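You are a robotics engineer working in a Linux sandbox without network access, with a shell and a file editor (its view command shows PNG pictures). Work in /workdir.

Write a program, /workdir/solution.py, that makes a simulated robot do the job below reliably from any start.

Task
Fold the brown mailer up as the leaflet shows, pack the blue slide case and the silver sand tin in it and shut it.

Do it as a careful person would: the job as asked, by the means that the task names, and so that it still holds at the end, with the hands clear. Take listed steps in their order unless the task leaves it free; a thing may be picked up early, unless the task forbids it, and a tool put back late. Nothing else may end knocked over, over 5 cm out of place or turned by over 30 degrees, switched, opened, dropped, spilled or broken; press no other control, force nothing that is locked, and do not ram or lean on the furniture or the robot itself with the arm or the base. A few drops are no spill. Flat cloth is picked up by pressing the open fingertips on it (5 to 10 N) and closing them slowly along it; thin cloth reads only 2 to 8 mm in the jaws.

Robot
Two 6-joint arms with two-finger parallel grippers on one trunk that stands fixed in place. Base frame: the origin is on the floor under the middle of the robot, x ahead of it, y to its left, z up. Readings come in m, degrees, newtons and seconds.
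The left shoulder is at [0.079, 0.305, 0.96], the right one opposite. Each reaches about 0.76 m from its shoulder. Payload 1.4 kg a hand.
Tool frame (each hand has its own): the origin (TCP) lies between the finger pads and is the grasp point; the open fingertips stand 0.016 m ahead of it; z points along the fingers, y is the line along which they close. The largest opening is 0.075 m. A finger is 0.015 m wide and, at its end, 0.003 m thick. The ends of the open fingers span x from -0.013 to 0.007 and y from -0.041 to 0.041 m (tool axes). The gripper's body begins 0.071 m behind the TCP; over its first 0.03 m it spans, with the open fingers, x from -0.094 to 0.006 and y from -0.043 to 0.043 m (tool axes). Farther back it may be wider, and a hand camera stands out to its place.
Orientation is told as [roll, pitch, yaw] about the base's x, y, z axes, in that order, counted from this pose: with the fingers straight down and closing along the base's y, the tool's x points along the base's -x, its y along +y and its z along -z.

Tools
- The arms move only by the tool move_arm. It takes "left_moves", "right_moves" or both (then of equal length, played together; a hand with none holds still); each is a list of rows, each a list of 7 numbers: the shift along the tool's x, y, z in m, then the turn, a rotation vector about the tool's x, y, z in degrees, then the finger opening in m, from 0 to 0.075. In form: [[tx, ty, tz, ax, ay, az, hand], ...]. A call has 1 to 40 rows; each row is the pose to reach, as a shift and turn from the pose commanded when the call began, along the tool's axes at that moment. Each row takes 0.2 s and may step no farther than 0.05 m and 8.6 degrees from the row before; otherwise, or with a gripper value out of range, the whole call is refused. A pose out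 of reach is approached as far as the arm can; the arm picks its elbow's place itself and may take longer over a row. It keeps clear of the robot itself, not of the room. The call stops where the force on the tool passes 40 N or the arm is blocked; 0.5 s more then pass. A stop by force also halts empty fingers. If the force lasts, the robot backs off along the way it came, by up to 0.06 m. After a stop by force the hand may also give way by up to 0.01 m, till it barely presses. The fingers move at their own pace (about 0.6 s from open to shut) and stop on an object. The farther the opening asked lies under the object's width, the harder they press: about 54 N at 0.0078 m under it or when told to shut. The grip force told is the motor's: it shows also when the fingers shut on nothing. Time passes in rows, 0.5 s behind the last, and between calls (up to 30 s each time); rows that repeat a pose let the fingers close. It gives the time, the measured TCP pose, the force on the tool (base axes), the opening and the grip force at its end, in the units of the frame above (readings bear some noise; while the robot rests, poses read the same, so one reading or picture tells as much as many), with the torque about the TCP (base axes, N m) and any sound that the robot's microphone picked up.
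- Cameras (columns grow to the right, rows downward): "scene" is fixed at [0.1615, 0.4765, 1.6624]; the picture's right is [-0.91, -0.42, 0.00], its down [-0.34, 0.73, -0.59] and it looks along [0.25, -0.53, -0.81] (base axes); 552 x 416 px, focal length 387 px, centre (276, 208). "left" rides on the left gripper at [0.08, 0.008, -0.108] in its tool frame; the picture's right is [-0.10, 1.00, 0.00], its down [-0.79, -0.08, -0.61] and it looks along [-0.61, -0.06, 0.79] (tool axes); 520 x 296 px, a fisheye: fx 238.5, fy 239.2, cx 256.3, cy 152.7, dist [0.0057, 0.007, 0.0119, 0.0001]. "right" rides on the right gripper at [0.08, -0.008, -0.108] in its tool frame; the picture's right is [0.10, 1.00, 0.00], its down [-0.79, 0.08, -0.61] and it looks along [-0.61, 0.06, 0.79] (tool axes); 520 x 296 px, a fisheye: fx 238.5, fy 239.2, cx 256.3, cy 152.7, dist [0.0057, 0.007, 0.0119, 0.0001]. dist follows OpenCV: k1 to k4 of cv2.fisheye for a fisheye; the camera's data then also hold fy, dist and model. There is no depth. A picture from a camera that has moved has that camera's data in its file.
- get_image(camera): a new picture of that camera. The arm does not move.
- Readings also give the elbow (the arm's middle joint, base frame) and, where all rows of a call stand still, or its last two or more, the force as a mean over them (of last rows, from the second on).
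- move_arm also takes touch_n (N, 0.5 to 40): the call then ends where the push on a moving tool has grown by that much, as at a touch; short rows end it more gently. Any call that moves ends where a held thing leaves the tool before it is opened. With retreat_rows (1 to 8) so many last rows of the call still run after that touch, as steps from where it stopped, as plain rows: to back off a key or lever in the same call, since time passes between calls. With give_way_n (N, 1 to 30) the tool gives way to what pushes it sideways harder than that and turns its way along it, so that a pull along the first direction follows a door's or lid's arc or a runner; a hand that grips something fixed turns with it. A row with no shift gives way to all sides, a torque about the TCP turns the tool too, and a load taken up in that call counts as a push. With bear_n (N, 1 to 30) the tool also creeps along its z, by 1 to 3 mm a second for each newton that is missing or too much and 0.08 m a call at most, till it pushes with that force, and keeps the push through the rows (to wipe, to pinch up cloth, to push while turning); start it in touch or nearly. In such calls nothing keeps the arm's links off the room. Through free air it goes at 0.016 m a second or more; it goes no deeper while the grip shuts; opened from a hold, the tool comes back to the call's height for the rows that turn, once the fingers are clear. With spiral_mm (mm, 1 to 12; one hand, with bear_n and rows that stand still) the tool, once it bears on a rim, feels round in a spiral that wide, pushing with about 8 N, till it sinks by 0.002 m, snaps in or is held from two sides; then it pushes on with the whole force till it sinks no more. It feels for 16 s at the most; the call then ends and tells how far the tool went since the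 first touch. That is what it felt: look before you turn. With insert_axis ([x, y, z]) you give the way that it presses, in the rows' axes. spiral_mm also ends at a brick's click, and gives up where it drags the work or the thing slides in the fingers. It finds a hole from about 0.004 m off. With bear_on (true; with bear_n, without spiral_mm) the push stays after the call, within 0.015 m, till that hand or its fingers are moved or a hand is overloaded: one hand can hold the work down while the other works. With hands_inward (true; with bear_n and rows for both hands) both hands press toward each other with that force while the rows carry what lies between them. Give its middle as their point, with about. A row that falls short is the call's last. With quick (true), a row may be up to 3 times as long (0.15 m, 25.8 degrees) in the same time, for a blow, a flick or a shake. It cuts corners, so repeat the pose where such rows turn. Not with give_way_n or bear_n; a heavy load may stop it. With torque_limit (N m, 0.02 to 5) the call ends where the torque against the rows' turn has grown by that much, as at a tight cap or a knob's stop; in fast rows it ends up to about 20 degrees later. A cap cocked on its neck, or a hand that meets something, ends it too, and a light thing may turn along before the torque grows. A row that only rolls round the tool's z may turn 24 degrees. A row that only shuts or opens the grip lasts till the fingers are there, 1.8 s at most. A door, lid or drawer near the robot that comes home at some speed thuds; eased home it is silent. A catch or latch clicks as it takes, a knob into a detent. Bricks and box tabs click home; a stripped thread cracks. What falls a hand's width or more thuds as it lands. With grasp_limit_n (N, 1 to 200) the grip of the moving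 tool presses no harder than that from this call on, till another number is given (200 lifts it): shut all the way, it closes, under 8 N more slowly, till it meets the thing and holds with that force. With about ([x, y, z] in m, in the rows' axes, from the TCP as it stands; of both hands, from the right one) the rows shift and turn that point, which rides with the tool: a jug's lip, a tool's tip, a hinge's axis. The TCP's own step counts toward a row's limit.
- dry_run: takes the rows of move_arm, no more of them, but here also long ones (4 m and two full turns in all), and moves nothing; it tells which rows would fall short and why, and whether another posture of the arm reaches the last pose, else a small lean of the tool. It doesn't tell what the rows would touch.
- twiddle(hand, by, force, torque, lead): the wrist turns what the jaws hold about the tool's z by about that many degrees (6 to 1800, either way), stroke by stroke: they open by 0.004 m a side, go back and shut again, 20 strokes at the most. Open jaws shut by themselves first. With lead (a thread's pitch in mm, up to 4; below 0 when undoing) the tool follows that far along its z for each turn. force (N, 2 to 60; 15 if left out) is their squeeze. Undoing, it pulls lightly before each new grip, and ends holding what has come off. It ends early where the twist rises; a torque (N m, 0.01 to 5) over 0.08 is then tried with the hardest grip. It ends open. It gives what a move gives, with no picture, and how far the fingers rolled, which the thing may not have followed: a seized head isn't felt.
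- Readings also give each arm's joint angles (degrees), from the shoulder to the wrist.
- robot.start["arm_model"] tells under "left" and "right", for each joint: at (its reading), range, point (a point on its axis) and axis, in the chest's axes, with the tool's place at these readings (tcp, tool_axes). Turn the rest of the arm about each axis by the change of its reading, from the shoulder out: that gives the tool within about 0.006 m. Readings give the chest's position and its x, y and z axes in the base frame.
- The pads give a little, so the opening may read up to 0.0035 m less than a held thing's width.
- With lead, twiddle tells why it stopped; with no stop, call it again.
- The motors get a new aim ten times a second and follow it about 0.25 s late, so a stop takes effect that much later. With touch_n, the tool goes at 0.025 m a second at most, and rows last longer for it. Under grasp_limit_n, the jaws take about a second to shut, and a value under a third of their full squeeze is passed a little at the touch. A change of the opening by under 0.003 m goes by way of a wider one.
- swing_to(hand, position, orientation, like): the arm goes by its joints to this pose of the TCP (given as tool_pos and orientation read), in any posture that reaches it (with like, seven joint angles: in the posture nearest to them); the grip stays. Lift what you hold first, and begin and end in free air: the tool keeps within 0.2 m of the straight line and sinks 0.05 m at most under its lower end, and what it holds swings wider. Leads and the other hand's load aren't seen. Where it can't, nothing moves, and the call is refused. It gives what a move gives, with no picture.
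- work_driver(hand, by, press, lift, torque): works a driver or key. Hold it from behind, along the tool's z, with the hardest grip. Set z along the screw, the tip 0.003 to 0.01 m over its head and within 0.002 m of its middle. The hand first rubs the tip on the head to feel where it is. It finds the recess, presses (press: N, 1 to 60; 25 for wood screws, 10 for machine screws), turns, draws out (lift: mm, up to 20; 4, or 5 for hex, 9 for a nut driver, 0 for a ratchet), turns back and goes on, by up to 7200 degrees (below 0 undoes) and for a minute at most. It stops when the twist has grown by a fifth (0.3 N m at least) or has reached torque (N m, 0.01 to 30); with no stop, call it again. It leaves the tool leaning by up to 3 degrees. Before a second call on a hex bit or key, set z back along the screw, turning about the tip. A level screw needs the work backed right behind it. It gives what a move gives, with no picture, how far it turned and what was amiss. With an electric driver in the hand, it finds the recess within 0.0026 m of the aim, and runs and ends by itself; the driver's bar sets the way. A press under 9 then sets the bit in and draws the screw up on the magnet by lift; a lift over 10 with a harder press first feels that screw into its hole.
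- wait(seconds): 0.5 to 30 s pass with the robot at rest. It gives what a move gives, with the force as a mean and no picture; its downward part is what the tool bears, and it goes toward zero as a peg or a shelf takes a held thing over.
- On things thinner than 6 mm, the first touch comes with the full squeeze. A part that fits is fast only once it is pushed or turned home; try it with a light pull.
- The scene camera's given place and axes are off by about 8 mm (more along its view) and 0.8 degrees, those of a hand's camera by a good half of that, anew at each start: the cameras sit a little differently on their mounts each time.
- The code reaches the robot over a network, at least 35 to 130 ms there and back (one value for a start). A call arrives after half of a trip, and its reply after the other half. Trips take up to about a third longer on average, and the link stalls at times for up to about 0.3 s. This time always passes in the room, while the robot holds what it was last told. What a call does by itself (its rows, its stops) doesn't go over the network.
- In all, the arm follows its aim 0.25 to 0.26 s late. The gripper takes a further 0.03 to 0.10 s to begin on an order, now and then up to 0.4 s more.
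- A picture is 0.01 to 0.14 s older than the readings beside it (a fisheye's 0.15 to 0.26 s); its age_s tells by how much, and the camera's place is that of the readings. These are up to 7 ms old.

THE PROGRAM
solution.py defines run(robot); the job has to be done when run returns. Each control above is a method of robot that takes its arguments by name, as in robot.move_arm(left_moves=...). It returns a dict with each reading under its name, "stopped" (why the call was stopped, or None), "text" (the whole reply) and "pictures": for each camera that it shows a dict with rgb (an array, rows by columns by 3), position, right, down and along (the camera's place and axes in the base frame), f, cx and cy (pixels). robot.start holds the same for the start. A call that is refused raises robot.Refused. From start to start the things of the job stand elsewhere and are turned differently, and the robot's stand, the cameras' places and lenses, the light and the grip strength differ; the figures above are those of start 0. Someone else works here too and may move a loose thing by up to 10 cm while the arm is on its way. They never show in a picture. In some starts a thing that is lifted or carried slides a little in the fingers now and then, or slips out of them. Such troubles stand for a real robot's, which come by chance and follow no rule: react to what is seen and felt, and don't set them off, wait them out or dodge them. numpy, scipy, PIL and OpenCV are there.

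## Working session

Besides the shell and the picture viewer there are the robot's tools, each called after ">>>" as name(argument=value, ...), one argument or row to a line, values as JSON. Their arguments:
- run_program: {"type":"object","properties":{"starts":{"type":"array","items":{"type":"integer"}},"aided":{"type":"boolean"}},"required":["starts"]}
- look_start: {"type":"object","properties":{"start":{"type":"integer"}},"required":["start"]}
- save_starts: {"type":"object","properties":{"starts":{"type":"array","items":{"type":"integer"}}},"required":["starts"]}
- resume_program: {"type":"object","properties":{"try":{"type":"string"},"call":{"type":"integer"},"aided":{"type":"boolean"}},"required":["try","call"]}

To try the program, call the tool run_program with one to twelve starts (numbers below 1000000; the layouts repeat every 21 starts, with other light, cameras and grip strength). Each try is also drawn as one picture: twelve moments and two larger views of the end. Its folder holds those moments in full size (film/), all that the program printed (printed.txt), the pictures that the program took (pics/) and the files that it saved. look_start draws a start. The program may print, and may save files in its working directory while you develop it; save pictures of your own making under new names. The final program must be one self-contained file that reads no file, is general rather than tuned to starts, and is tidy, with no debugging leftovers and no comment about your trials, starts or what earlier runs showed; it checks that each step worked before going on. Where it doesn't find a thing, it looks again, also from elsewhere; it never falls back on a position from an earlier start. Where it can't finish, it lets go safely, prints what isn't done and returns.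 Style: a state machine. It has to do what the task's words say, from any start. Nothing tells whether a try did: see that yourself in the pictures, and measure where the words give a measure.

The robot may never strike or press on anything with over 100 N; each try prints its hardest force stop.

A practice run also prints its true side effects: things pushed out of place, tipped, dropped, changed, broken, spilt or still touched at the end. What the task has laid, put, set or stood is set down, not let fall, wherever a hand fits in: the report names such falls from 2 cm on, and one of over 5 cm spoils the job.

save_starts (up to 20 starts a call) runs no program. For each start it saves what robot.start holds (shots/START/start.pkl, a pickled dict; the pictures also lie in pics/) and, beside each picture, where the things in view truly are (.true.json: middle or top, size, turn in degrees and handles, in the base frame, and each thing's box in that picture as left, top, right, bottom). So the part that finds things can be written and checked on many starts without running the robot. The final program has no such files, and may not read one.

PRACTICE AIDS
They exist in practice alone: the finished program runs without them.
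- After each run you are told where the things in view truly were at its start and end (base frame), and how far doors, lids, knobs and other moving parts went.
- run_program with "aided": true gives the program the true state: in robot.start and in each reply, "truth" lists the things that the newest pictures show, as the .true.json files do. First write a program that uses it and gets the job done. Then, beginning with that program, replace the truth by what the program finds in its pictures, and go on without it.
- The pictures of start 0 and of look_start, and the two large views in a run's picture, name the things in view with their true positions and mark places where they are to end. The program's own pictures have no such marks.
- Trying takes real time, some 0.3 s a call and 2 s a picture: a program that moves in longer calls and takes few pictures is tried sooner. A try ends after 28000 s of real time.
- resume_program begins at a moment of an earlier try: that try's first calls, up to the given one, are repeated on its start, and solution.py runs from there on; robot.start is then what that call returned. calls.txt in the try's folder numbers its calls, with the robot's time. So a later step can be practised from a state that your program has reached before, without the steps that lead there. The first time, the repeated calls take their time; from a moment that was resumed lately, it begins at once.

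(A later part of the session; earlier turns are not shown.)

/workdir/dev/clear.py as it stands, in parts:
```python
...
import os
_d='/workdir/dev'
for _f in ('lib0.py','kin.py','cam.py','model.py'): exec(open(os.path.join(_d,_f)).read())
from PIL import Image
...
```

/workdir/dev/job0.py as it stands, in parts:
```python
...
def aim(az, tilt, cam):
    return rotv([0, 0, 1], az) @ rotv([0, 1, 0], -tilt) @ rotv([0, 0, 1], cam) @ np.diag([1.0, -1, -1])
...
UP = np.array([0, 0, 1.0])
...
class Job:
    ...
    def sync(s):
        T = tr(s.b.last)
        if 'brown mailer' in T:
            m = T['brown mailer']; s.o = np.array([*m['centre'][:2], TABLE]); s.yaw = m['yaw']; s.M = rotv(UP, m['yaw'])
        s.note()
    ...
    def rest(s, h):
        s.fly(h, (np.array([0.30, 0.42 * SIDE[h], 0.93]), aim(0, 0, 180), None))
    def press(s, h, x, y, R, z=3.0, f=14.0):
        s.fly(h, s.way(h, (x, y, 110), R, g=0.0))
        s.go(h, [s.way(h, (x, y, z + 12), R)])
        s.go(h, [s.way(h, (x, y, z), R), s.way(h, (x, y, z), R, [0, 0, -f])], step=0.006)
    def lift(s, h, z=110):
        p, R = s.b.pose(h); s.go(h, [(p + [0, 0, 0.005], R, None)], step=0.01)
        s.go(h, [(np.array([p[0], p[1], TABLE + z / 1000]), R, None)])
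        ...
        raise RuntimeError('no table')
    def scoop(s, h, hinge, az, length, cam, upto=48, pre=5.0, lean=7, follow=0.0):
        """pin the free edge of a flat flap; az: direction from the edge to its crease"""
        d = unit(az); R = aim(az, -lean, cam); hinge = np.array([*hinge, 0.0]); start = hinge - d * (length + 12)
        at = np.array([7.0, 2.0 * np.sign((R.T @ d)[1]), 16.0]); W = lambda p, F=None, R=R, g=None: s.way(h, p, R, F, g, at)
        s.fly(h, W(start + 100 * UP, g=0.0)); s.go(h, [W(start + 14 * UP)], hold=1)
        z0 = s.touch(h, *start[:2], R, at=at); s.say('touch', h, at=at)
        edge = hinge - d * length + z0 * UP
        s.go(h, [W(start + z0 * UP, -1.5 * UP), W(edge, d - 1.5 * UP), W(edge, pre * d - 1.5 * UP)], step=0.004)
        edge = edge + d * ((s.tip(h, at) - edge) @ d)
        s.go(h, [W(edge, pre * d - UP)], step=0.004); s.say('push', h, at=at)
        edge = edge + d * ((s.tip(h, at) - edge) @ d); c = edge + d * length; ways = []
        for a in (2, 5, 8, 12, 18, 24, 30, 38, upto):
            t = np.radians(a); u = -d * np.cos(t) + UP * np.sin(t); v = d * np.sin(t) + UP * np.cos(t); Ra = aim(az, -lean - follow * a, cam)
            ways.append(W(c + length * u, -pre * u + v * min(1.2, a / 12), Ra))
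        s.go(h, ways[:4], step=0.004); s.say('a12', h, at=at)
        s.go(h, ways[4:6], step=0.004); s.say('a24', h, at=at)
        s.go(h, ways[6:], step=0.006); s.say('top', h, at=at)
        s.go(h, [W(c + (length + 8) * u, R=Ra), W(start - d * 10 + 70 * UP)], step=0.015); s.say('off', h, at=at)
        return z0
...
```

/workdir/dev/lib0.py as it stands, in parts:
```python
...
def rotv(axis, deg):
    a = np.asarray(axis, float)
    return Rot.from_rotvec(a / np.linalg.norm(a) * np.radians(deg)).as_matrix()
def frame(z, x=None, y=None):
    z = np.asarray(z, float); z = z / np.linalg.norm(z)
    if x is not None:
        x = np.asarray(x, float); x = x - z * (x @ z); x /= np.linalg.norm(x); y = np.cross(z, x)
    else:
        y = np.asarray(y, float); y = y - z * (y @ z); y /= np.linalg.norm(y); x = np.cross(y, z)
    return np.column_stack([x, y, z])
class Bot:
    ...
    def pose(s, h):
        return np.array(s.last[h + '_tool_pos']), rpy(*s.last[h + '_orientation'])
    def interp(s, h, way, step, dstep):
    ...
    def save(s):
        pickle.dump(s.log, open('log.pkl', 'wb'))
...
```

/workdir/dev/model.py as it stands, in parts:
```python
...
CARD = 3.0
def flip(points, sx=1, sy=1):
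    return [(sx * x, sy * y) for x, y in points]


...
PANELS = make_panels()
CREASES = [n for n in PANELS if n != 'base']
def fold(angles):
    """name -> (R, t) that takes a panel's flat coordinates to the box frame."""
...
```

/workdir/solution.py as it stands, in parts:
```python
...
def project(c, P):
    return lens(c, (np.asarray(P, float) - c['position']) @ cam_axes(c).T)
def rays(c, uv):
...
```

>>> run_program(
  starts=[6,27,48],
  aided=true,
)

```text
start 6: the program ran to its end; ended at 69 s after 38 calls; force stops 0; side effects: none; picture: runs/015_start6/film.png
truly, at the start (base frame, m): brown mailer middle [0.461, 0.053, 0.741], turned 172.0 degrees; blue slide case middle [0.496, 0.336, 0.749], turned 46.0 degrees; brown mailer inside top [0.46, 0.049, 0.743], turned 172.0 degrees; silver sand tin middle [0.424, -0.367, 0.749], turned -23.0 degrees; brown mailer right lid wing middle [0.337, -0.1, 0.741], turned to 0.0 degrees (shut 90.0, open 0.0); brown mailer right back ear middle [0.341, -0.014, 0.741], turned to 0.0 degrees (shut 90.0, open 0.0); brown mailer lid middle [0.436, -0.114, 0.741], turned to -0.0 degrees (shut 90.0, open 0.0); brown mailer tuck flap middle [0.424, -0.194, 0.741], turned to -0.0 degrees (shut 90.0, open 0.0); brown mailer back wall middle [0.448, -0.032, 0.741], turned to -0.0 degrees (shut 90.0, open 0.0); brown mailer right outer wall middle [0.342, 0.071, 0.741], turned to -0.0 degrees (shut 90.0, open 0.0); brown mailer right wall top middle [0.308, 0.076, 0.741], turned to 0.0 degrees (shut 90.0, open 0.0); brown mailer right inner wall middle [0.274, 0.081, 0.741], turned to 0.0 degrees (shut 90.0, open 0.0); brown mailer left lid wing middle [0.535, -0.129, 0.741], turned to 0.0 degrees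 (shut 90.0, open 0.0); brown mailer left back ear middle [0.556, -0.046, 0.741], turned to 0.0 degrees (shut 90.0, open 0.0); brown mailer right front ear middle [0.366, 0.152, 0.741], turned to -0.0 degrees (shut 90.0, open 0.0); brown mailer front wall middle [0.473, 0.137, 0.741], turned to 0.0 degrees (shut 90.0, open 0.0)
truly, at the end (base frame, m): brown mailer middle [0.461, 0.053, 0.741], turned 172.0 degrees; blue slide case middle [0.496, 0.336, 0.749], turned 46.0 degrees; brown mailer inside top [0.46, 0.049, 0.743], turned 172.0 degrees; silver sand tin middle [0.424, -0.367, 0.749], turned -23.0 degrees; brown mailer tuck flap middle [0.424, -0.194, 0.742], turned to 0.0 degrees (shut 90.0, open 0.0); brown mailer left lid wing middle [0.535, -0.13, 0.742], turned to 0.1 degrees (shut 90.0, open 0.0); brown mailer lid middle [0.436, -0.115, 0.742], turned to -0.0 degrees (shut 90.0, open 0.0); brown mailer left back ear middle [0.556, -0.046, 0.742], turned to 0.1 degrees (shut 90.0, open 0.0); brown mailer right lid wing middle [0.337, -0.101, 0.742], turned to 0.1 degrees (shut 90.0, open 0.0); brown mailer back wall middle [0.448, -0.032, 0.742], turned to 0.0 degrees (shut 90.0, open 0.0); brown mailer right back ear middle [0.341, -0.015, 0.742], turned to 0.1 degrees (shut 90.0, open 0.0); brown mailer left outer wall middle [0.58, 0.035, 0.742], turned to 0.0 degrees (shut 90.0, open 0.0); brown mailer left wall top middle [0.614, 0.03, 0.742], turned to -0.0 degrees (shut 90.0, open 0.0); brown mailer left inner wall middle [0.648, 0.025, 0.742], turned to -0.0 degrees (shut 90.0, open 0.0); brown mailer right outer wall middle [0.342, 0.07, 0.742], turned to 0.0 degrees (shut 90.0, open 0.0); brown mailer left front ear middle [0.581, 0.12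, 0.742], turned to -0.0 degrees (shut 90.0, open 0.0)
truly, parts that move: brown mailer right lid wing turns from 90 (shut) to 0 (open) degrees: 0 at the start, 0 to 0.1 on the way, 0.1 at the end; brown mailer right back ear turns from 90 (shut) to 0 (open) degrees: 0 at the start, 0 to 0.1 on the way, 0.1 at the end; brown mailer lid turns from 90 (shut) to 0 (open) degrees: -0 at the start, -0 to 0.1 on the way, -0 at the end; brown mailer tuck flap turns from 90 (shut) to 0 (open) degrees: -0 at the start, -0 to 8.5 on the way, 0 at the end; brown mailer back wall turns from 90 (shut) to 0 (open) degrees: -0 at the start, -0 to -0 on the way, 0 at the end; brown mailer right outer wall turns from 90 (shut) to 0 (open) degrees: -0 at the start, -0 to -0 on the way, 0 at the end; brown mailer right wall top turns from 90 (shut) to 0 (open) degrees: 0 at the start, 0 to 0 on the way, -0 at the end; brown mailer right inner wall turns from 90 (shut) to 0 (open) degrees: 0 at the start, 0 to 0 on the way, -0 at the end
touch r[ -0.8 290.9  -2.2] F[ 0.2 -0.2 -3.4] w0.0 | M[0. 0. 2.] y0 t0 
push r[ -1.7 271.3  -1.6] F[ 0.2 -5.  -1.7] w0.0 | M[0. 0. 2.] y0 t0 
a12 r[ -2.3 270.3   8.3] F[ 0.2 -5.5  1.7] w0.0 | M[0. 0. 2.] y0 t0 tuck=8
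a24 r[ -5.3 245.3  22.9] F[-0.  -0.4  0.4] w0.0 | M[0. 0. 2.] y0 t0 
top r[ -3.8 233.7  38.3] F[0.1 0.7 2.2] w0.0 | M[0. 0. 2.] y0 t0 
off r[ -1.3 299.7  70.2] F[-0.   0.2  0.1] w0.0 | M[0. 0. 2.] y0 t0 
touch l[  32.3 -129.9   -1.3] F[ 0.1  0.3 -3.8] w0.0 | M[0. 0. 1.] y0 t0 
push l[  32.4 -110.6   -0.5] F[ 0.3  4.8 -2. ] w0.0 | M[0. 0. 1.] y0 t0 
a12 l[ 32.2 -92.9  12.1] F[-0.4  1.2  1. ] w0.0 | M[0. 0. 1.] y0 t0 
a24 l[ 28.6 -85.6  24.9] F[0.  0.5 0.2] w0.0 | M[0. 0. 1.] y0 t0 
top l[ 27.6 -72.4  42.9] F[ 0.2 -0.2  0.9] w0.0 | M[0. 0. 1.] y0 t0 
off l[  32.  -138.9   69.6] F[-0.1 -0.2  0.4] w0.0 | M[0. 0. 1.] y0 t0 
STOPPED stopped in row 17 (left hand): the arm was blocked; the commanded pose []

start 27: the program ran to its end; ended at 67 s after 38 calls; force stops 0; side effects: none; picture: runs/015_start27/film.png
truly, at the start (base frame, m): brown mailer middle [0.461, 0.053, 0.741], turned 172.0 degrees; blue slide case middle [0.496, 0.336, 0.749], turned 46.0 degrees; brown mailer inside top [0.46, 0.049, 0.743], turned 172.0 degrees; silver sand tin middle [0.424, -0.367, 0.749], turned -23.0 degrees; brown mailer right wall top middle [0.308, 0.076, 0.741], turned to 0.0 degrees (shut 90.0, open 0.0); brown mailer right inner wall middle [0.274, 0.081, 0.741], turned to 0.0 degrees (shut 90.0, open 0.0); brown mailer right front ear middle [0.366, 0.152, 0.741], turned to -0.0 degrees (shut 90.0, open 0.0); brown mailer right outer wall middle [0.342, 0.071, 0.741], turned to -0.0 degrees (shut 90.0, open 0.0); brown mailer right lid wing middle [0.337, -0.1, 0.741], turned to 0.0 degrees (shut 90.0, open 0.0); brown mailer tuck flap middle [0.424, -0.194, 0.741], turned to -0.0 degrees (shut 90.0, open 0.0); brown mailer lid middle [0.436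, -0.114, 0.741], turned to -0.0 degrees (shut 90.0, open 0.0); brown mailer right back ear middle [0.341, -0.014, 0.741], turned to 0.0 degrees (shut 90.0, open 0.0); brown mailer front wall middle [0.473, 0.137, 0.741], turned to 0.0 degrees (shut 90.0, open 0.0); brown mailer back wall middle [0.448, -0.032, 0.741], turned to -0.0 degrees (shut 90.0, open 0.0); brown mailer left lid wing middle [0.535, -0.129, 0.741], turned to 0.0 degrees (shut 90.0, open 0.0); brown mailer left front ear middle [0.581, 0.12, 0.741], turned to -0.0 degrees (shut 90.0, open 0.0)
truly, at the end (base frame, m): brown mailer middle [0.461, 0.053, 0.742], turned 171.0 degrees; blue slide case middle [0.496, 0.336, 0.749], turned 46.0 degrees; brown mailer inside top [0.46, 0.049, 0.743], turned 171.0 degrees; silver sand tin middle [0.424, -0.367, 0.749], turned -23.0 degrees; brown mailer tuck flap middle [0.423, -0.194, 0.742], turned to 0.0 degrees (shut 90.0, open 0.0); brown mailer left lid wing middle [0.534, -0.129, 0.742], turned to 0.1 degrees (shut 90.0, open 0.0); brown mailer lid middle [0.435, -0.114, 0.742], turned to -0.0 degrees (shut 90.0, open 0.0); brown mailer left back ear middle [0.556, -0.046, 0.742], turned to 0.1 degrees (shut 90.0, open 0.0); brown mailer right lid wing middle [0.336, -0.1, 0.742], turned to 0.1 degrees (shut 90.0, open 0.0); brown mailer back wall middle [0.448, -0.032, 0.742], turned to 0.0 degrees (shut 90.0, open 0.0); brown mailer right back ear middle [0.341, -0.014, 0.742], turned to 0.1 degrees (shut 90.0, open 0.0); brown mailer left outer wall middle [0.579, 0.035, 0.742], turned to 0.0 degrees (shut 90.0, open 0.0); brown mailer left wall top middle [0.614, 0.03, 0.742], turned to -0.0 degrees (shut 90.0, open 0.0); brown mailer left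 inner wall middle [0.648, 0.025, 0.742], turned to -0.0 degrees (shut 90.0, open 0.0); brown mailer right outer wall middle [0.342, 0.071, 0.742], turned to 0.0 degrees (shut 90.0, open 0.0); leaflet middle [0.81, 0.021, 0.873], turned -88.0 degrees
truly, parts that move: brown mailer right wall top turns from 90 (shut) to 0 (open) degrees: 0 at the start, 0 to 0 on the way, -0 at the end; brown mailer right inner wall turns from 90 (shut) to 0 (open) degrees: 0 at the start, 0 to 0 on the way, -0 at the end; brown mailer right front ear turns from 90 (shut) to 0 (open) degrees: -0 at the start, -0 to -0 on the way, 0 at the end; brown mailer right outer wall turns from 90 (shut) to 0 (open) degrees: -0 at the start, -0 to -0 on the way, 0 at the end; brown mailer right lid wing turns from 90 (shut) to 0 (open) degrees: 0 at the start, 0 to 0.1 on the way, 0.1 at the end; brown mailer tuck flap turns from 90 (shut) to 0 (open) degrees: -0 at the start, -0 to 8.5 on the way, 0 at the end; brown mailer lid turns from 90 (shut) to 0 (open) degrees: -0 at the start, -0 to 0.1 on the way, -0 at the end; brown mailer right back ear turns from 90 (shut) to 0 (open) degrees: 0 at the start, 0 to 0.1 on the way, 0.1 at the end
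touch r[ -1.  290.9  -1.3] F[ 0.4 -0.3 -4.6] w0.0 | M[0. 0. 2.] y0 t0 
push r[ -1.4 271.2  -1.3] F[ 0.2 -4.8 -1. ] w0.0 | M[0. 0. 2.] y0 t0 
a12 r[ -1.5 269.9   8.3] F[ 0.2 -5.2  2.7] w0.0 | M[0. 0. 2.] y0 t0 tuck=8
a24 r[ -4.  246.2  22.8] F[-0.2 -0.2  1.3] w0.0 | M[0. 0. 2.] y0 t0 
top r[ -5.1 234.8  41.3] F[-0.  -0.1 -0.2] w0.0 | M[0. 0. 2.] y0 t0 
off r[ -0.8 301.   69.2] F[-0.   0.2  1. ] w0.0 | M[0. 0. 2.] y0 t0 
touch l[  31.8 -130.1   -1.3] F[ 0.1  0.3 -3.7] w0.0 | M[0. 0. 1.] y0 t0 
push l[  31.3 -110.5   -0.7] F[ 0.1  5.  -1.6] w0.0 | M[0. 0. 1.] y0 t0 
a12 l[  31.4 -109.8   10. ] F[0.1 5.4 1.7] w0.0 | M[0. 0. 1.] y0 t0 front=9
a24 l[ 29.8 -84.7  24. ] F[0.1 0.3 1. ] w0.0 | M[0. 0. 1.] y0 t0 
top l[ 30.  -72.6  42.4] F[-0.2 -0.   1.4] w0.0 | M[0. 0. 1.] y0 t0 
off l[  32.5 -138.4   68.7] F[-0.1 -0.3  1.3] w0.0 | M[0. 0. 1.] y0 t0 
STOPPED stopped in row 17 (left hand): the arm was blocked; the commanded pose []

start 48: the program ran to its end; ended at 66 s after 38 calls; force stops 0; side effects: none; picture: runs/015_start48/film.png
truly, at the start (base frame, m): brown mailer middle [0.461, 0.053, 0.741], turned 172.0 degrees; blue slide case middle [0.496, 0.336, 0.749], turned 46.0 degrees; brown mailer inside top [0.46, 0.049, 0.743], turned 172.0 degrees; silver sand tin middle [0.424, -0.367, 0.749], turned -23.0 degrees; brown mailer right wall top middle [0.308, 0.076, 0.741], turned to 0.0 degrees (shut 90.0, open 0.0); brown mailer right inner wall middle [0.274, 0.081, 0.741], turned to 0.0 degrees (shut 90.0, open 0.0); brown mailer right front ear middle [0.366, 0.152, 0.741], turned to -0.0 degrees (shut 90.0, open 0.0); brown mailer right outer wall middle [0.342, 0.071, 0.741], turned to -0.0 degrees (shut 90.0, open 0.0); brown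 mailer right back ear middle [0.341, -0.014, 0.741], turned to 0.0 degrees (shut 90.0, open 0.0); brown mailer right lid wing middle [0.337, -0.1, 0.741], turned to 0.0 degrees (shut 90.0, open 0.0); brown mailer front wall middle [0.473, 0.137, 0.741], turned to 0.0 degrees (shut 90.0, open 0.0); brown mailer tuck flap middle [0.424, -0.194, 0.741], turned to -0.0 degrees (shut 90.0, open 0.0); brown mailer lid middle [0.436, -0.114, 0.741], turned to -0.0 degrees (shut 90.0, open 0.0); brown mailer back wall middle [0.448, -0.032, 0.741], turned to -0.0 degrees (shut 90.0, open 0.0); brown mailer left front ear middle [0.581, 0.12, 0.741], turned to -0.0 degrees (shut 90.0, open 0.0); brown mailer left lid wing middle [0.535, -0.129, 0.741], turned to 0.0 degrees (shut 90.0, open 0.0)
truly, at the end (base frame, m): brown mailer middle [0.461, 0.053, 0.741], turned 172.0 degrees; blue slide case middle [0.496, 0.336, 0.749], turned 46.0 degrees; brown mailer inside top [0.46, 0.049, 0.743], turned 172.0 degrees; silver sand tin middle [0.424, -0.367, 0.749], turned -23.0 degrees; brown mailer tuck flap middle [0.424, -0.194, 0.742], turned to 0.0 degrees (shut 90.0, open 0.0); brown mailer left lid wing middle [0.535, -0.129, 0.742], turned to 0.1 degrees (shut 90.0, open 0.0); brown mailer lid middle [0.436, -0.115, 0.742], turned to -0.0 degrees (shut 90.0, open 0.0); brown mailer left back ear middle [0.556, -0.046, 0.742], turned to 0.1 degrees (shut 90.0, open 0.0); brown mailer right lid wing middle [0.337, -0.1, 0.742], turned to 0.1 degrees (shut 90.0, open 0.0); brown mailer back wall middle [0.448, -0.032, 0.742], turned to 0.0 degrees (shut 90.0, open 0.0); brown mailer right back ear middle [0.341, -0.014, 0.742], turned to 0.1 degrees (shut 90.0, open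 0.0); brown mailer left outer wall middle [0.58, 0.036, 0.742], turned to 0.0 degrees (shut 90.0, open 0.0); brown mailer left wall top middle [0.614, 0.03, 0.742], turned to -0.0 degrees (shut 90.0, open 0.0); brown mailer left inner wall middle [0.648, 0.025, 0.742], turned to -0.0 degrees (shut 90.0, open 0.0); brown mailer right outer wall middle [0.342, 0.071, 0.742], turned to 0.0 degrees (shut 90.0, open 0.0); leaflet middle [0.81, 0.021, 0.873], turned -88.0 degrees
truly, parts that move: brown mailer right wall top turns from 90 (shut) to 0 (open) degrees: 0 at the start, 0 to 0 on the way, -0 at the end; brown mailer right inner wall turns from 90 (shut) to 0 (open) degrees: 0 at the start, 0 to 0 on the way, -0 at the end; brown mailer right front ear turns from 90 (shut) to 0 (open) degrees: -0 at the start, -0 to -0 on the way, 0 at the end; brown mailer right outer wall turns from 90 (shut) to 0 (open) degrees: -0 at the start, -0 to -0 on the way, 0 at the end; brown mailer right back ear turns from 90 (shut) to 0 (open) degrees: 0 at the start, 0 to 0.1 on the way, 0.1 at the end; brown mailer right lid wing turns from 90 (shut) to 0 (open) degrees: 0 at the start, 0 to 0.1 on the way, 0.1 at the end; brown mailer front wall turns from 90 (shut) to 0 (open) degrees: 0 at the start, 0 to 7.9 on the way, -0 at the end; brown mailer tuck flap turns from 90 (shut) to 0 (open) degrees: -0 at the start, -0 to 9.7 on the way, 0 at the end
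touch r[  0.4 290.8  -1.8] F[ 0.2 -0.2 -3.9] w0.0 | M[0. 0. 2.] y0 t0 
push r[ -0.9 271.1  -1.4] F[ 0.2 -4.9 -1.6] w0.0 | M[0. 0. 2.] y0 t0 
a12 r[ -1.3 269.7   9.4] F[ 0.2 -5.4  0.8] w0.0 | M[0. 0. 2.] y0 t0 tuck=10
a24 r[ -4.6 246.   22.8] F[-0.1 -0.3  0.7] w0.0 | M[0. 0. 2.] y0 t0 
top r[ -4.1 233.   39. ] F[-0.   0.7  2. ] w0.0 | M[0. 0. 2.] y0 t0 
off r[  0.5 300.8  68.4] F[-0.1  0.3  1.8] w0.0 | M[0. 0. 2.] y0 t0 
touch l[  32.3 -129.4   -1.6] F[-0.1  0.1 -3.3] w0.0 | M[0. 0. 1.] y0 t0 
push l[  32.3 -111.2   -0.7] F[ 0.   4.8 -1.9] w0.0 | M[0. 0. 1.] y0 t0 
a12 l[  32.3 -110.4    9.2] F[-0.   5.3  2.1] w0.0 | M[0. 0. 1.] y0 t0 front=8
a24 l[ 29.6 -86.2  22.5] F[-0.1  0.2  2.1] w0.0 | M[0. 0. 1.] y0 t0 
top l[ 28.8 -72.5  41.7] F[-0.5 -0.3  2. ] w0.0 | M[0. 0. 1.] y0 t0 
off l[  32.1 -138.6   68.4] F[ 0.  -0.3  1.4] w0.0 | M[0. 0. 1.] y0 t0 
STOPPED stopped in row 18 (left hand): the arm was blocked (forearm on somethi []
```

```bash
cd /workdir; python3 - <<'E'
s=open('dev/job0.py').read()
s=s.replace("lean=7, follow=0.0","lean=-8, follow=0.0")
s=s.replace("at = np.array([7.0, 2.0 * np.sign((R.T @ d)[1]), 16.0])","at = np.array([0.0, -37.5 * np.sign((R.T @ d)[1]), 16.0])")
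s=s.replace("W(start + 100 * UP, g=0.0)","W(start + 100 * UP, g=0.075)")
open('dev/job0.py','w').write(s)
E
cat > dev/e6.py <<'E'
def run(robot):
    j = Job(robot); b = j.b
    s = 1 if j.M[1, 1] > 0 else -1
    B, A = ('left', 'right') if s > 0 else ('right', 'left')
    camA, camB = 90 * s, -90 * s
    x = -32 * s
    j.press(A, 0, 135, aim(90, 50, camA))
    j.scoop(B, (0, 221.7), -90, 57.8, camB)
    j.lift(A); j.rest(A); j.sync()
    j.press(B, x, 25, aim(-90, 50, camB))
    j.scoop(A, (x, -54.1), 90, 63.2, camA)
    j.lift(B); j.rest(A); j.rest(B)
E
./mk e6.py
```

```text
(no output)
```

>>> run_program(
  starts=[6],
  aided=true,
)

```text
start 6: the program ran to its end; ended at 69 s after 39 calls; force stops 0; side effects: none; picture: runs/016_start6/film.png
truly, at the start (base frame, m): brown mailer middle [0.461, 0.053, 0.741], turned 172.0 degrees; blue slide case middle [0.496, 0.336, 0.749], turned 46.0 degrees; brown mailer inside top [0.46, 0.049, 0.743], turned 172.0 degrees; silver sand tin middle [0.424, -0.367, 0.749], turned -23.0 degrees; brown mailer right lid wing middle [0.337, -0.1, 0.741], turned to 0.0 degrees (shut 90.0, open 0.0); brown mailer right back ear middle [0.341, -0.014, 0.741], turned to 0.0 degrees (shut 90.0, open 0.0); brown mailer lid middle [0.436, -0.114, 0.741], turned to -0.0 degrees (shut 90.0, open 0.0); brown mailer tuck flap middle [0.424, -0.194, 0.741], turned to -0.0 degrees (shut 90.0, open 0.0); brown mailer back wall middle [0.448, -0.032, 0.741], turned to -0.0 degrees (shut 90.0, open 0.0); brown mailer right outer wall middle [0.342, 0.071, 0.741], turned to -0.0 degrees (shut 90.0, open 0.0); brown mailer right wall top middle [0.308, 0.076, 0.741], turned to 0.0 degrees (shut 90.0, open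 0.0); brown mailer right inner wall middle [0.274, 0.081, 0.741], turned to 0.0 degrees (shut 90.0, open 0.0); brown mailer left lid wing middle [0.535, -0.129, 0.741], turned to 0.0 degrees (shut 90.0, open 0.0); brown mailer left back ear middle [0.556, -0.046, 0.741], turned to 0.0 degrees (shut 90.0, open 0.0); brown mailer right front ear middle [0.366, 0.152, 0.741], turned to -0.0 degrees (shut 90.0, open 0.0); brown mailer front wall middle [0.473, 0.137, 0.741], turned to 0.0 degrees (shut 90.0, open 0.0)
truly, at the end (base frame, m): brown mailer middle [0.461, 0.053, 0.742], turned 172.0 degrees; blue slide case middle [0.496, 0.336, 0.749], turned 46.0 degrees; brown mailer inside top [0.46, 0.049, 0.743], turned 172.0 degrees; silver sand tin middle [0.424, -0.367, 0.749], turned -23.0 degrees; brown mailer tuck flap middle [0.424, -0.194, 0.742], turned to 0.1 degrees (shut 90.0, open 0.0); brown mailer right front ear middle [0.366, 0.152, 0.742], turned to 0.0 degrees (shut 90.0, open 0.0); brown mailer right lid wing middle [0.337, -0.1, 0.742], turned to 0.2 degrees (shut 90.0, open 0.0); brown mailer lid middle [0.436, -0.114, 0.742], turned to 0.0 degrees (shut 90.0, open 0.0); brown mailer front wall middle [0.473, 0.138, 0.742], turned to 0.3 degrees (shut 90.0, open 0.0); brown mailer right inner wall middle [0.274, 0.081, 0.742], turned to -0.0 degrees (shut 90.0, open 0.0); brown mailer right wall top middle [0.308, 0.076, 0.742], turned to -0.0 degrees (shut 90.0, open 0.0); brown mailer right outer wall middle [0.342, 0.071, 0.742], turned to 0.1 degrees (shut 90.0, open 0.0); brown mailer left lid wing middle [0.535, -0.129, 0.742], turned to 0.2 degrees (shut 90.0, open 0.0); brown mailer right back ear middle [0.341, -0.014, 0.742], turned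 to 0.3 degrees (shut 90.0, open 0.0); brown mailer back wall middle [0.448, -0.031, 0.741], turned to 0.0 degrees (shut 90.0, open 0.0); brown mailer left front ear middle [0.581, 0.121, 0.742], turned to -0.0 degrees (shut 90.0, open 0.0)
truly, parts that move: brown mailer right lid wing turns from 90 (shut) to 0 (open) degrees: 0 at the start, 0 to 0.2 on the way, 0.2 at the end; brown mailer right back ear turns from 90 (shut) to 0 (open) degrees: 0 at the start, 0 to 0.3 on the way, 0.3 at the end; brown mailer lid turns from 90 (shut) to 0 (open) degrees: -0 at the start, -0 to 2.6 on the way, 0 at the end; brown mailer tuck flap turns from 90 (shut) to 0 (open) degrees: -0 at the start, -0 to 12.7 on the way, 0.1 at the end; brown mailer back wall turns from 90 (shut) to 0 (open) degrees: -0 at the start, -0.1 to -0 on the way, 0 at the end; brown mailer right outer wall turns from 90 (shut) to 0 (open) degrees: -0 at the start, -0 to 0.1 on the way, 0.1 at the end; brown mailer right wall top turns from 90 (shut) to 0 (open) degrees: 0 at the start, 0 to 0 on the way, -0 at the end; brown mailer right inner wall turns from 90 (shut) to 0 (open) degrees: 0 at the start, 0 to 0 on the way, -0 at the end
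touch r[ -0.9 291.3  -2. ] F[ 0.1 -0.1 -3.5] w75.0 | M[0. 0. 2.] y0 t0 
push r[  0.7 269.9  -1.5] F[-0.2 -4.7 -1.4] w75.0 | M[0. 0. 2.] y0 t0 
a12 r[  0.2 268.7   8.4] F[-0.1 -5.3  1.8] w75.0 | M[0. 0. 2.] y0 t0 tuck=8
a24 r[  0.4 266.6  19.4] F[-0.1 -5.6  1.4] w75.0 | M[0. 0. 2.] y0 t0 lid=3 tuck=13
top r[ -4.2 232.3  37.3] F[ 0.  -0.1  1.6] w75.0 | M[0. 0. 2.] y0 t0 
off r[ -1.2 301.6  70.6] F[-0.1 -0.1 -0.5] w75.0 | M[0. 0. 2.] y0 t0 
touch l[  32.7 -129.7   -1.7] F[-0.2  0.1 -3.1] w75.0 | M[0. 0. 1.] y0 t0 
push l[  33.1 -111.3   -0.9] F[-0.1  4.9 -1.7] w75.1 | M[0. 0. 1.] y0 t0 
a12 l[ 31.2 -94.1  10.8] F[-0.3  1.5  0.8] w75.1 | M[0. 0. 1.] y0 t0 
a24 l[ 29.2 -85.6  22.4] F[-0.1  0.6  1. ] w75.1 | M[0. 0. 1.] y0 t0 
top l[ 29.1 -72.5  41. ] F[-0.2  0.   1.4] w75.1 | M[0. 0. 1.] y0 t0 
off l[  33.  -139.7   69.3] F[ 0.1 -0.1  0.5] w75.1 | M[0. 0. 1.] y0 t0
```

```bash
cd /workdir
cat > dev/vis.py <<'E'
# ---------------------------------------------------------------- pictures
class View:
    """A picture with its camera; lengths in mm, base frame."""

    def __init__(self, picture, pivot=None):
        self.rgb = np.asarray(picture['rgb'])[..., :3]
        u, _, vt = np.linalg.svd(np.array([picture['right'], picture['down'], picture['along']], float).T)
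        self.R = u @ vt
        self.p = np.array(picture['position'], float) * 1000
        self.pivot = self.p.copy() if pivot is None else np.array(pivot, float)
        self.f = np.array([picture['f'], picture.get('fy', picture['f'])], float)
        self.c = np.array([picture['cx'], picture['cy']], float)
        self.k = np.array(picture['dist'], float) if picture.get('model') == 'fisheye' else None
        rgb = cv2.GaussianBlur(self.rgb.astype(np.float32), (0, 0), 0.7)
        total = rgb.sum(2)
        self.brown = (rgb[..., 0] - rgb[..., 2]) / (total + 30)
        self.light = np.log(total + 30)
        dark = (total < 0.5 * np.percentile(total, 75)) & (np.abs(self.brown) < 0.07)
        self.dark = cv2.morphologyEx(dark.astype(np.uint8), cv2.MORPH_OPEN, np.ones((4, 4), np.uint8))

    def lens(self, X):
        if self.k is None:
            return self.c + self.f * X[..., :2] / np.maximum(X[..., 2:], 1.0)
        r = np.hypot(X[..., 0], X[..., 1]) + 1e-9
        t = np.arctan2(r, X[..., 2])
        return self.c + self.f * X[..., :2] * (t * np.polyval([*self.k[::-1], 1], t * t) / r)[..., None]

    def project(self, P):
        return self.lens((P - self.p) @ self.R)

    def rays(self, uv):
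        xy = (np.asarray(uv, float) - self.c) / self.f
        r = np.hypot(xy[..., 0], xy[..., 1]) + 1e-9
        t = np.arctan(r) if self.k is None else r
        for _ in range(0 if self.k is None else 6):
            t = r / np.polyval([*self.k[::-1], 1], t * t)
        return np.concatenate([xy * (np.sin(t) / r)[..., None], np.cos(t)[..., None]], -1) @ self.R.T

    def on_plane(self, uv, z):
        d = self.rays(uv)
        return self.p + d * ((z - self.p[2]) / np.minimum(d[..., 2], -1e-3))[..., None]

    def inside(self, uv, margin=0):
        h, w = self.brown.shape
        return (uv[..., 0] >= margin) & (uv[..., 1] >= margin) & (uv[..., 0] <= w - 1 - margin) & (uv[..., 1] <= h - 1 - margin)

    def sample(self, image, uv, border=0.0):
        flat = uv.reshape(-1, 2)
        return ndimage.map_coordinates(image, [flat[:, 1], flat[:, 0]], order=1, cval=border, output=np.float32).reshape(uv.shape[:-1])

    def moved(self, error):
        """The same picture with its camera shifted by error[:3] (mm) and turned by error[3:] (degrees) about the pivot."""
        other = copy.copy(self)
        turn = Rot.from_rotvec(np.radians(error[3:])).as_matrix()
        other.R = turn @ self.R
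        other.pivot = self.pivot + error[:3]
        other.p = other.pivot + turn @ (self.p - self.pivot)
        return other


def panel_stencils():
    """Each panel as a raster of half millimetres, for ray tests."""
    stencils = {}
    for name, (_, _, _, outline) in PANELS.items():
        corner = outline.min(0) - 1
        size = np.ceil((outline.max(0) + 1 - corner) * 2).astype(int) + 1
        raster = np.zeros(size[::-1], np.uint8)
        cv2.fillPoly(raster, [np.round((outline - corner) * 2).astype(np.int32)], 1)
        for slot in SLOTS if name == 'base' else ():
            cv2.fillPoly(raster, [np.round((slot - corner) * 2).astype(np.int32)], 0)
        stencils[name] = (corner, raster > 0)
    return stencils


SLOTS = [np.array(flip([(79.2, 17), (84.2, 17), (84.2, 40), (79.2, 40)], sx, sy)) for sx in (1, -1) for sy in (1, -1)]
STENCILS = panel_stencils()
NAMES = list(PANELS)


def covers(name, xy):
    corner, raster = STENCILS[name]
    ij = np.clip(np.round((xy - corner) * 2), 0, np.array(raster.shape[::-1]) - 1).astype(int)
    return raster[ij[..., 1], ij[..., 0]]


def edge_points(spacing=6.0):
    """Points along every panel's outline: panel, place, outward direction, and the panel across the crease or -1."""
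    rows = []
    for i, (name, (parent, _, _, outline)) in enumerate(PANELS.items()):
        joined = [j for j, n in enumerate(NAMES) if n == parent or PANELS[n][0] == name]
        for loop in [outline] + (SLOTS if name == 'base' else []):
            for a, b in zip(loop, np.roll(loop, -1, 0)):
                length = np.linalg.norm(b - a)
                count = int(length / spacing + 0.3)
                for k in range(count):
                    p = a + (b - a) * (k + 0.5) / count
                    out = np.array([b[1] - a[1], a[0] - b[0]]) / length
                    out *= -1 if covers(name, p + 1.2 * out) else 1
                    across = [j for j in joined if covers(NAMES[j], p + 0.8 * out)]
                    if not across or across[0] < i:
                        rows.append([i, *p, CARD / 2, *out, 0, across[0] if across else -1])
    rows = np.array(rows)
    return rows[:, 0].astype(int), rows[:, 1:4], rows[:, 4:7], rows[:, 7].astype(int)


EDGE_PANEL, EDGE_AT, EDGE_OUT, EDGE_ACROSS = edge_points()


def lineage(name):
    return [] if name == 'base' else [name] + lineage(PANELS[name][0])


CARRIES = np.array([[crease in lineage(name) for name in NAMES] for crease in CREASES])


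class Mailer:
    """Where the mailer lies (mm, degrees; base frame) and how far each crease is bent."""

    def __init__(self, x, y, yaw, angles=None):
        self.x, self.y, self.yaw = x, y, yaw
        self.angles = {name: 0.0 for name in CREASES} | (angles or {})

    @property
    def origin(self):
        return np.array([self.x, self.y, TABLE])

    @property
    def axes(self):
        return rotv(UP, self.yaw)

    def panels(self):
        poses = fold(self.angles)
        return (self.axes @ np.array([poses[n][0] for n in NAMES]),
                np.array([poses[n][1] for n in NAMES]) @ self.axes.T + self.origin)


def first_hit(Rs, ts, eye, directions):
    """Distance along each ray to the nearest panel, and that panel (-1 for none)."""
    depth, which = np.full(len(directions), np.inf), np.full(len(directions), -1)
    for i, name in enumerate(NAMES):
        start, d = (eye - ts[i]) @ Rs[i], directions @ Rs[i]
        t = (CARD / 2 - start[2]) / np.where(np.abs(d[:, 2]) < 1e-6, 1e-6, d[:, 2])
        hit = (t > 0) & (t < depth) & covers(name, start[:2] + t[:, None] * d[:, :2])
        depth[hit], which[hit] = t[hit], i
    return depth, which


def visible_edges(view, mailer):
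    """The edge points that the view should show: index, place, pixel, normal in the picture, and whether they stand against the background."""
    Rs, ts = mailer.panels()
    R = Rs[EDGE_PANEL]
    P = np.einsum('nij,nj->ni', R, EDGE_AT) + ts[EDGE_PANEL]
    out, face = np.einsum('nij,nj->ni', R, EDGE_OUT), R[:, :, 2]
    distance = np.linalg.norm(P - view.p, axis=1)
    sight = (P - view.p) / distance[:, None]
    along = np.cross(out, face)
    across = np.cross(along, sight)
    sine = np.linalg.norm(across, axis=1)
    across *= (np.where((across * out).sum(1) < 0, -1, 1) / np.maximum(sine, 1e-6))[:, None]
    crease = EDGE_ACROSS >= 0
    rim = P + across * (CARD / 2 * np.where(crease, 1.0, np.abs((across * face).sum(1))))[:, None]
    keep = np.flatnonzero(view.inside(view.project(P), 3) & (sine > 0.3) & (sight @ view.R[:, 2] > 0.3))
    if not len(keep):
        return keep, np.zeros((0, 3)), np.zeros((0, 2)), np.zeros((0, 2)), np.zeros(0, bool)
    P, rim, across, along, distance, sight, crease = (a[keep] for a in (P, rim, across, along, distance, sight, crease))
    gap = np.maximum(3.5, 3.0 * distance / view.f[0])[:, None]
    beyond = P + across * gap - view.p
    free = first_hit(Rs, ts, view.p, sight)[0] > distance - 4
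    behind, panel = first_hit(Rs, ts, view.p, beyond / np.linalg.norm(beyond, axis=1)[:, None])
    outline = panel < 0
    bent = np.abs((Rs[panel][:, :, 2] * face[keep]).sum(1)) < 0.85
    good = free & (outline | ((behind > distance - 8) & (bent | (behind > distance + 8))))
    P = np.where(outline[:, None], rim, P)
    uv = view.project(P)
    tangent = view.project(P + along) - uv
    normal = tangent[:, ::-1] * [1, -1] / np.linalg.norm(tangent, axis=1)[:, None]
    normal *= np.sign(((view.project(P + across) - uv) * normal).sum(1))[:, None]
    return keep[good], P[good], uv[good], normal[good], outline[good]


def find_edges(view, uv, normal, outline, reach):
    """For each point: how far along its normal (pixels) the picture shows the edge, and how plainly (0 to 1)."""
    steps = np.arange(-reach - 2, reach + 3)
    tangent = normal[:, ::-1] * [1, -1]
    at = uv[:, None, None] + steps[None, :, None, None] * normal[:, None, None] + np.array([-1.5, 0, 1.5])[None, None, :, None] * tangent[:, None, None]
    brown, light = view.sample(view.brown, at).mean(2), view.sample(view.light, at).mean(2)
    hidden = ndimage.maximum_filter1d(view.sample(view.dark, at[:, :, 1], 1.0), 7, axis=1)[:, 2:-2] > 0.3
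    fall = (brown[:, 1:-3] - brown[:, 3:-1]) / 0.09
    step = np.abs(light[:, 1:-3] - light[:, 3:-1]) / 0.2
    line = (np.minimum(light[:, :-4], light[:, 4:]) - light[:, 2:-2]) / 0.1
    inner = np.maximum(step, line) * (np.minimum(brown[:, :-4], brown[:, 4:]) > 0.09)
    response = np.where(outline[:, None], fall * (brown[:, :-4] > 0.09), inner) * ~hidden
    peak = np.zeros(response.shape, bool)
    peak[:, 1:-1] = (response[:, 1:-1] >= response[:, :-2]) & (response[:, 1:-1] > response[:, 2:])
    rating = np.tanh(1.5 * response) * peak * np.exp(-0.7 * (steps[2:-2] / reach) ** 2)
    best = np.clip(rating.argmax(1), 1, 2 * reach - 1)
    rows = np.arange(len(uv))
    a, b, c = (response[rows, best + k] for k in (-1, 0, 1))
    offset = best - reach + np.clip(0.5 * (a - c) / np.minimum(a - 2 * b + c, -1e-6), -0.5, 0.5)
    return offset, np.clip((b - 0.2) / 0.4, 0, 1) * peak[rows, best], hidden[:, reach]


def fit_mailer(views, guess, pose_sd, view_sd, angle_sd, reaches=(20, 14, 10, 7, 5, 4, 3, 3)):
    """Fit the mailer's place and creases, and each camera's error, to the pictures.

    Returns the mailer, the cameras' errors, the share of expected edges that was found, and the standard deviations."""
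    loose = [name for name in CREASES if angle_sd.get(name, 0) > 0]
    sd = np.concatenate([pose_sd, [angle_sd[n] for n in loose], *view_sd]).astype(float)
    first = 3 + len(loose)
    x = np.zeros(len(sd))

    def state():
        angles = dict(guess.angles) | {n: guess.angles[n] + x[3 + i] for i, n in enumerate(loose)}
        return Mailer(guess.x + x[0], guess.y + x[1], guess.yaw + x[2], angles)

    for reach in reaches:
        mailer = state()
        Rs, ts = mailer.panels()
        rows, offsets, weights, expected = [], [], [], 0
        for v, view in enumerate(views):
            k = first + 6 * v
            view = view.moved(x[k:k + 6])
            index, P, uv, normal, outline = visible_edges(view, mailer)
            if not len(index):
                continue
            offset, plain, hidden = find_edges(view, uv, normal, outline, reach)
            pull = np.stack([((view.project(P + 0.1 * e) - uv) * normal).sum(1) * 10 for e in np.eye(3)], 1)
            J = np.zeros((len(P), len(x)))
            J[:, :2] = pull[:, :2]
            J[:, 2] = np.radians(np.cross(P - mailer.origin, pull)[:, 2])
            for i, name in enumerate(loose):
                _, at, out, _ = PANELS[name]
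                n = NAMES.index(name)
                turn = np.cross(P - (Rs[n] @ at + ts[n]), pull) @ (Rs[n] @ np.cross(out, UP))
                J[:, 3 + i] = np.radians(turn) * CARRIES[CREASES.index(name), EDGE_PANEL[index]]
            J[:, k:k + 3] = -pull
            J[:, k + 3:k + 6] = -np.radians(np.cross(P - view.pivot, pull))
            rows.append(J)
            offsets.append(offset)
            weights.append(plain * np.where(outline, 1.0, 0.1 if reach > 10 else 0.4))
            expected += (np.where(outline, 1.0, 0.4) * ~hidden).sum()
        if not rows:
            return guess, np.zeros((len(views), 6)), 0.0, {}
        J, offset, weight = np.vstack(rows), np.concatenate(offsets), np.concatenate(weights)
        move = np.zeros(len(x))
        for spread in np.geomspace(reach, max(1.0, reach / 5), 5):
            w = weight / (1 + ((offset - J @ move) / spread) ** 2) ** 2 / (4 * spread ** 2)
            H = (J.T * w) @ J + np.diag(sd ** -2.0)
            move = np.linalg.solve(H, J.T @ (w * offset) - x / sd ** 2)
        x += move
    found = (weight * (np.abs(offset - J @ move) < 1.5)).sum()
    deviation = np.sqrt(np.diag(np.linalg.inv(H)))
    return state(), x[first:].reshape(-1, 6), found / max(expected, 30), dict(zip(['x', 'y', 'yaw'] + loose, deviation))
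E
cat > dev/voff.py <<'E'
import os, copy, glob, time
from scipy import ndimage
_d='/workdir/dev'
exec(open(_d+'/lib0.py').read()); exec(open(_d+'/kin.py').read())
TABLE=740.0; UP=np.array([0,0,1.0])
for _f in ('model.py','vis.py'): exec(open(os.path.join(_d,_f)).read())
from PIL import Image
def loadpic(f):
    f=f.replace('.png',''); c=json.load(open(f+'.json')); c['rgb']=np.array(Image.open(f+'.png').convert('RGB')); return c
def draw(view,mailer,sc=2,rot=False):
    im=cv2.resize(view.rgb,None,fx=sc,fy=sc,interpolation=cv2.INTER_CUBIC)
    idx,P,uv,n,o=visible_edges(view,mailer)
    if len(idx):
        off,pl,hid=find_edges(view,uv,n,o,3)
        for p,oo,f,l,h in zip(uv,o,off,pl,hid):
            col=(120,120,255) if h else ((0,255,0) if oo else (0,255,255)) if (l>0.3 and abs(f)<1.5) else (255,0,0)
            cv2.circle(im,tuple(np.round((p+0.5)*sc-0.5).astype(int)),1,col,-1)
    return im[::-1,::-1] if rot else im
def sheet(ims,cols,out='/workdir/pics/a.png'):
    h=max(i.shape[0] for i in ims); w=max(i.shape[1] for i in ims); rows=(len(ims)+cols-1)//cols
    W=np.zeros((rows*h,cols*w,3),np.uint8)
    for k,i in enumerate(ims): W[k//cols*h:k//cols*h+i.shape[0],k%cols*w:k%cols*w+i.shape[1]]=i
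    Image.fromarray(W).save(out)
E
cat runs/014_start6/pics/022_left.json; echo; python3 - <<'E'
exec(open('/workdir/dev/voff.py').read())
log=pickle.load(open('runs/014_start6/log.pkl','rb'))
shots=[l for l in log if len(l)>2]; fs=[f for f in sorted(glob.glob('runs/014_start6/pics/*.png')) if '000_' not in f]
ims=[]
print(list(shots[0][0].keys()))
for l,f in zip(shots,fs):
    h=l[2]
    if h=='scene': continue
    r=l[0] if h+'_tool_pos' in l[0] else [x for x in log[:[id(y) for y in log].index(id(l))] if len(x)==2][-1][0]
    v=View(loadpic(f),np.array(r[h+'_tool_pos'])*1000); t=time.time()
    m,e,q,sd=fit_mailer([v],Mailer(461,53,171.7),[.01,.01,.01],[[6,6,6,4,4,4]],{})
    print(f[-14:],r[h+'_orientation'],e[0].round(1),round(q,2),round(time.time()-t,2)); ims.append(draw(v.moved(e[0]),m,rot=True))
sheet([ims[i] for i in (0,1,5,6)],2)
E
```

```text
{"position": [0.3737, 0.2136, 0.9338], "right": [0.2301, 0.9731, -0.007], "down": [0.7702, -0.1777, 0.6126], "along": [0.5949, -0.1464, -0.7904], "f": 238.5, "cx": 256.3, "cy": 152.7, "fy": 239.2, "dist": [0.0057, 0.007, 0.0119, 0.0001], "model": "fisheye", "age_s": 0.19}
['stopped', 'taken', 'truth']
/005_right.png [51.3, 1.2, -7.5] [ 1.  -1.7 -1.6 -0.1  1.3 -2.5] 0.56 0.03
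s/022_left.png [-0.3, 0.0, -7.7] [-1.5  6.9  3.8  0.1  0.4  2.4] 0.83 0.03
s/027_left.png [-51.4, 0.4, -8.1] [-1.3  8.6 -0.1  0.7  2.4  1.7] 0.86 0.03
s/030_left.png [-49.7, -0.6, -8.4] [-0.7  8.  -0.5  0.5  2.4  1.8] 0.84 0.03
s/032_left.png [-47.8, -0.6, -8.2] [-1.9  8.2 -0.5  0.6  2.2  2.1] 0.85 0.03
/037_right.png [51.6, 1.4, -7.1] [ 8.9 -7.2 -9.4 -2.6  3.  -0.5] 0.77 0.03
/055_right.png [-0.5, -0.2, -8.0] [ 3.9 -3.   3.3 -1.2  3.5  0.4] 0.9 0.03
```

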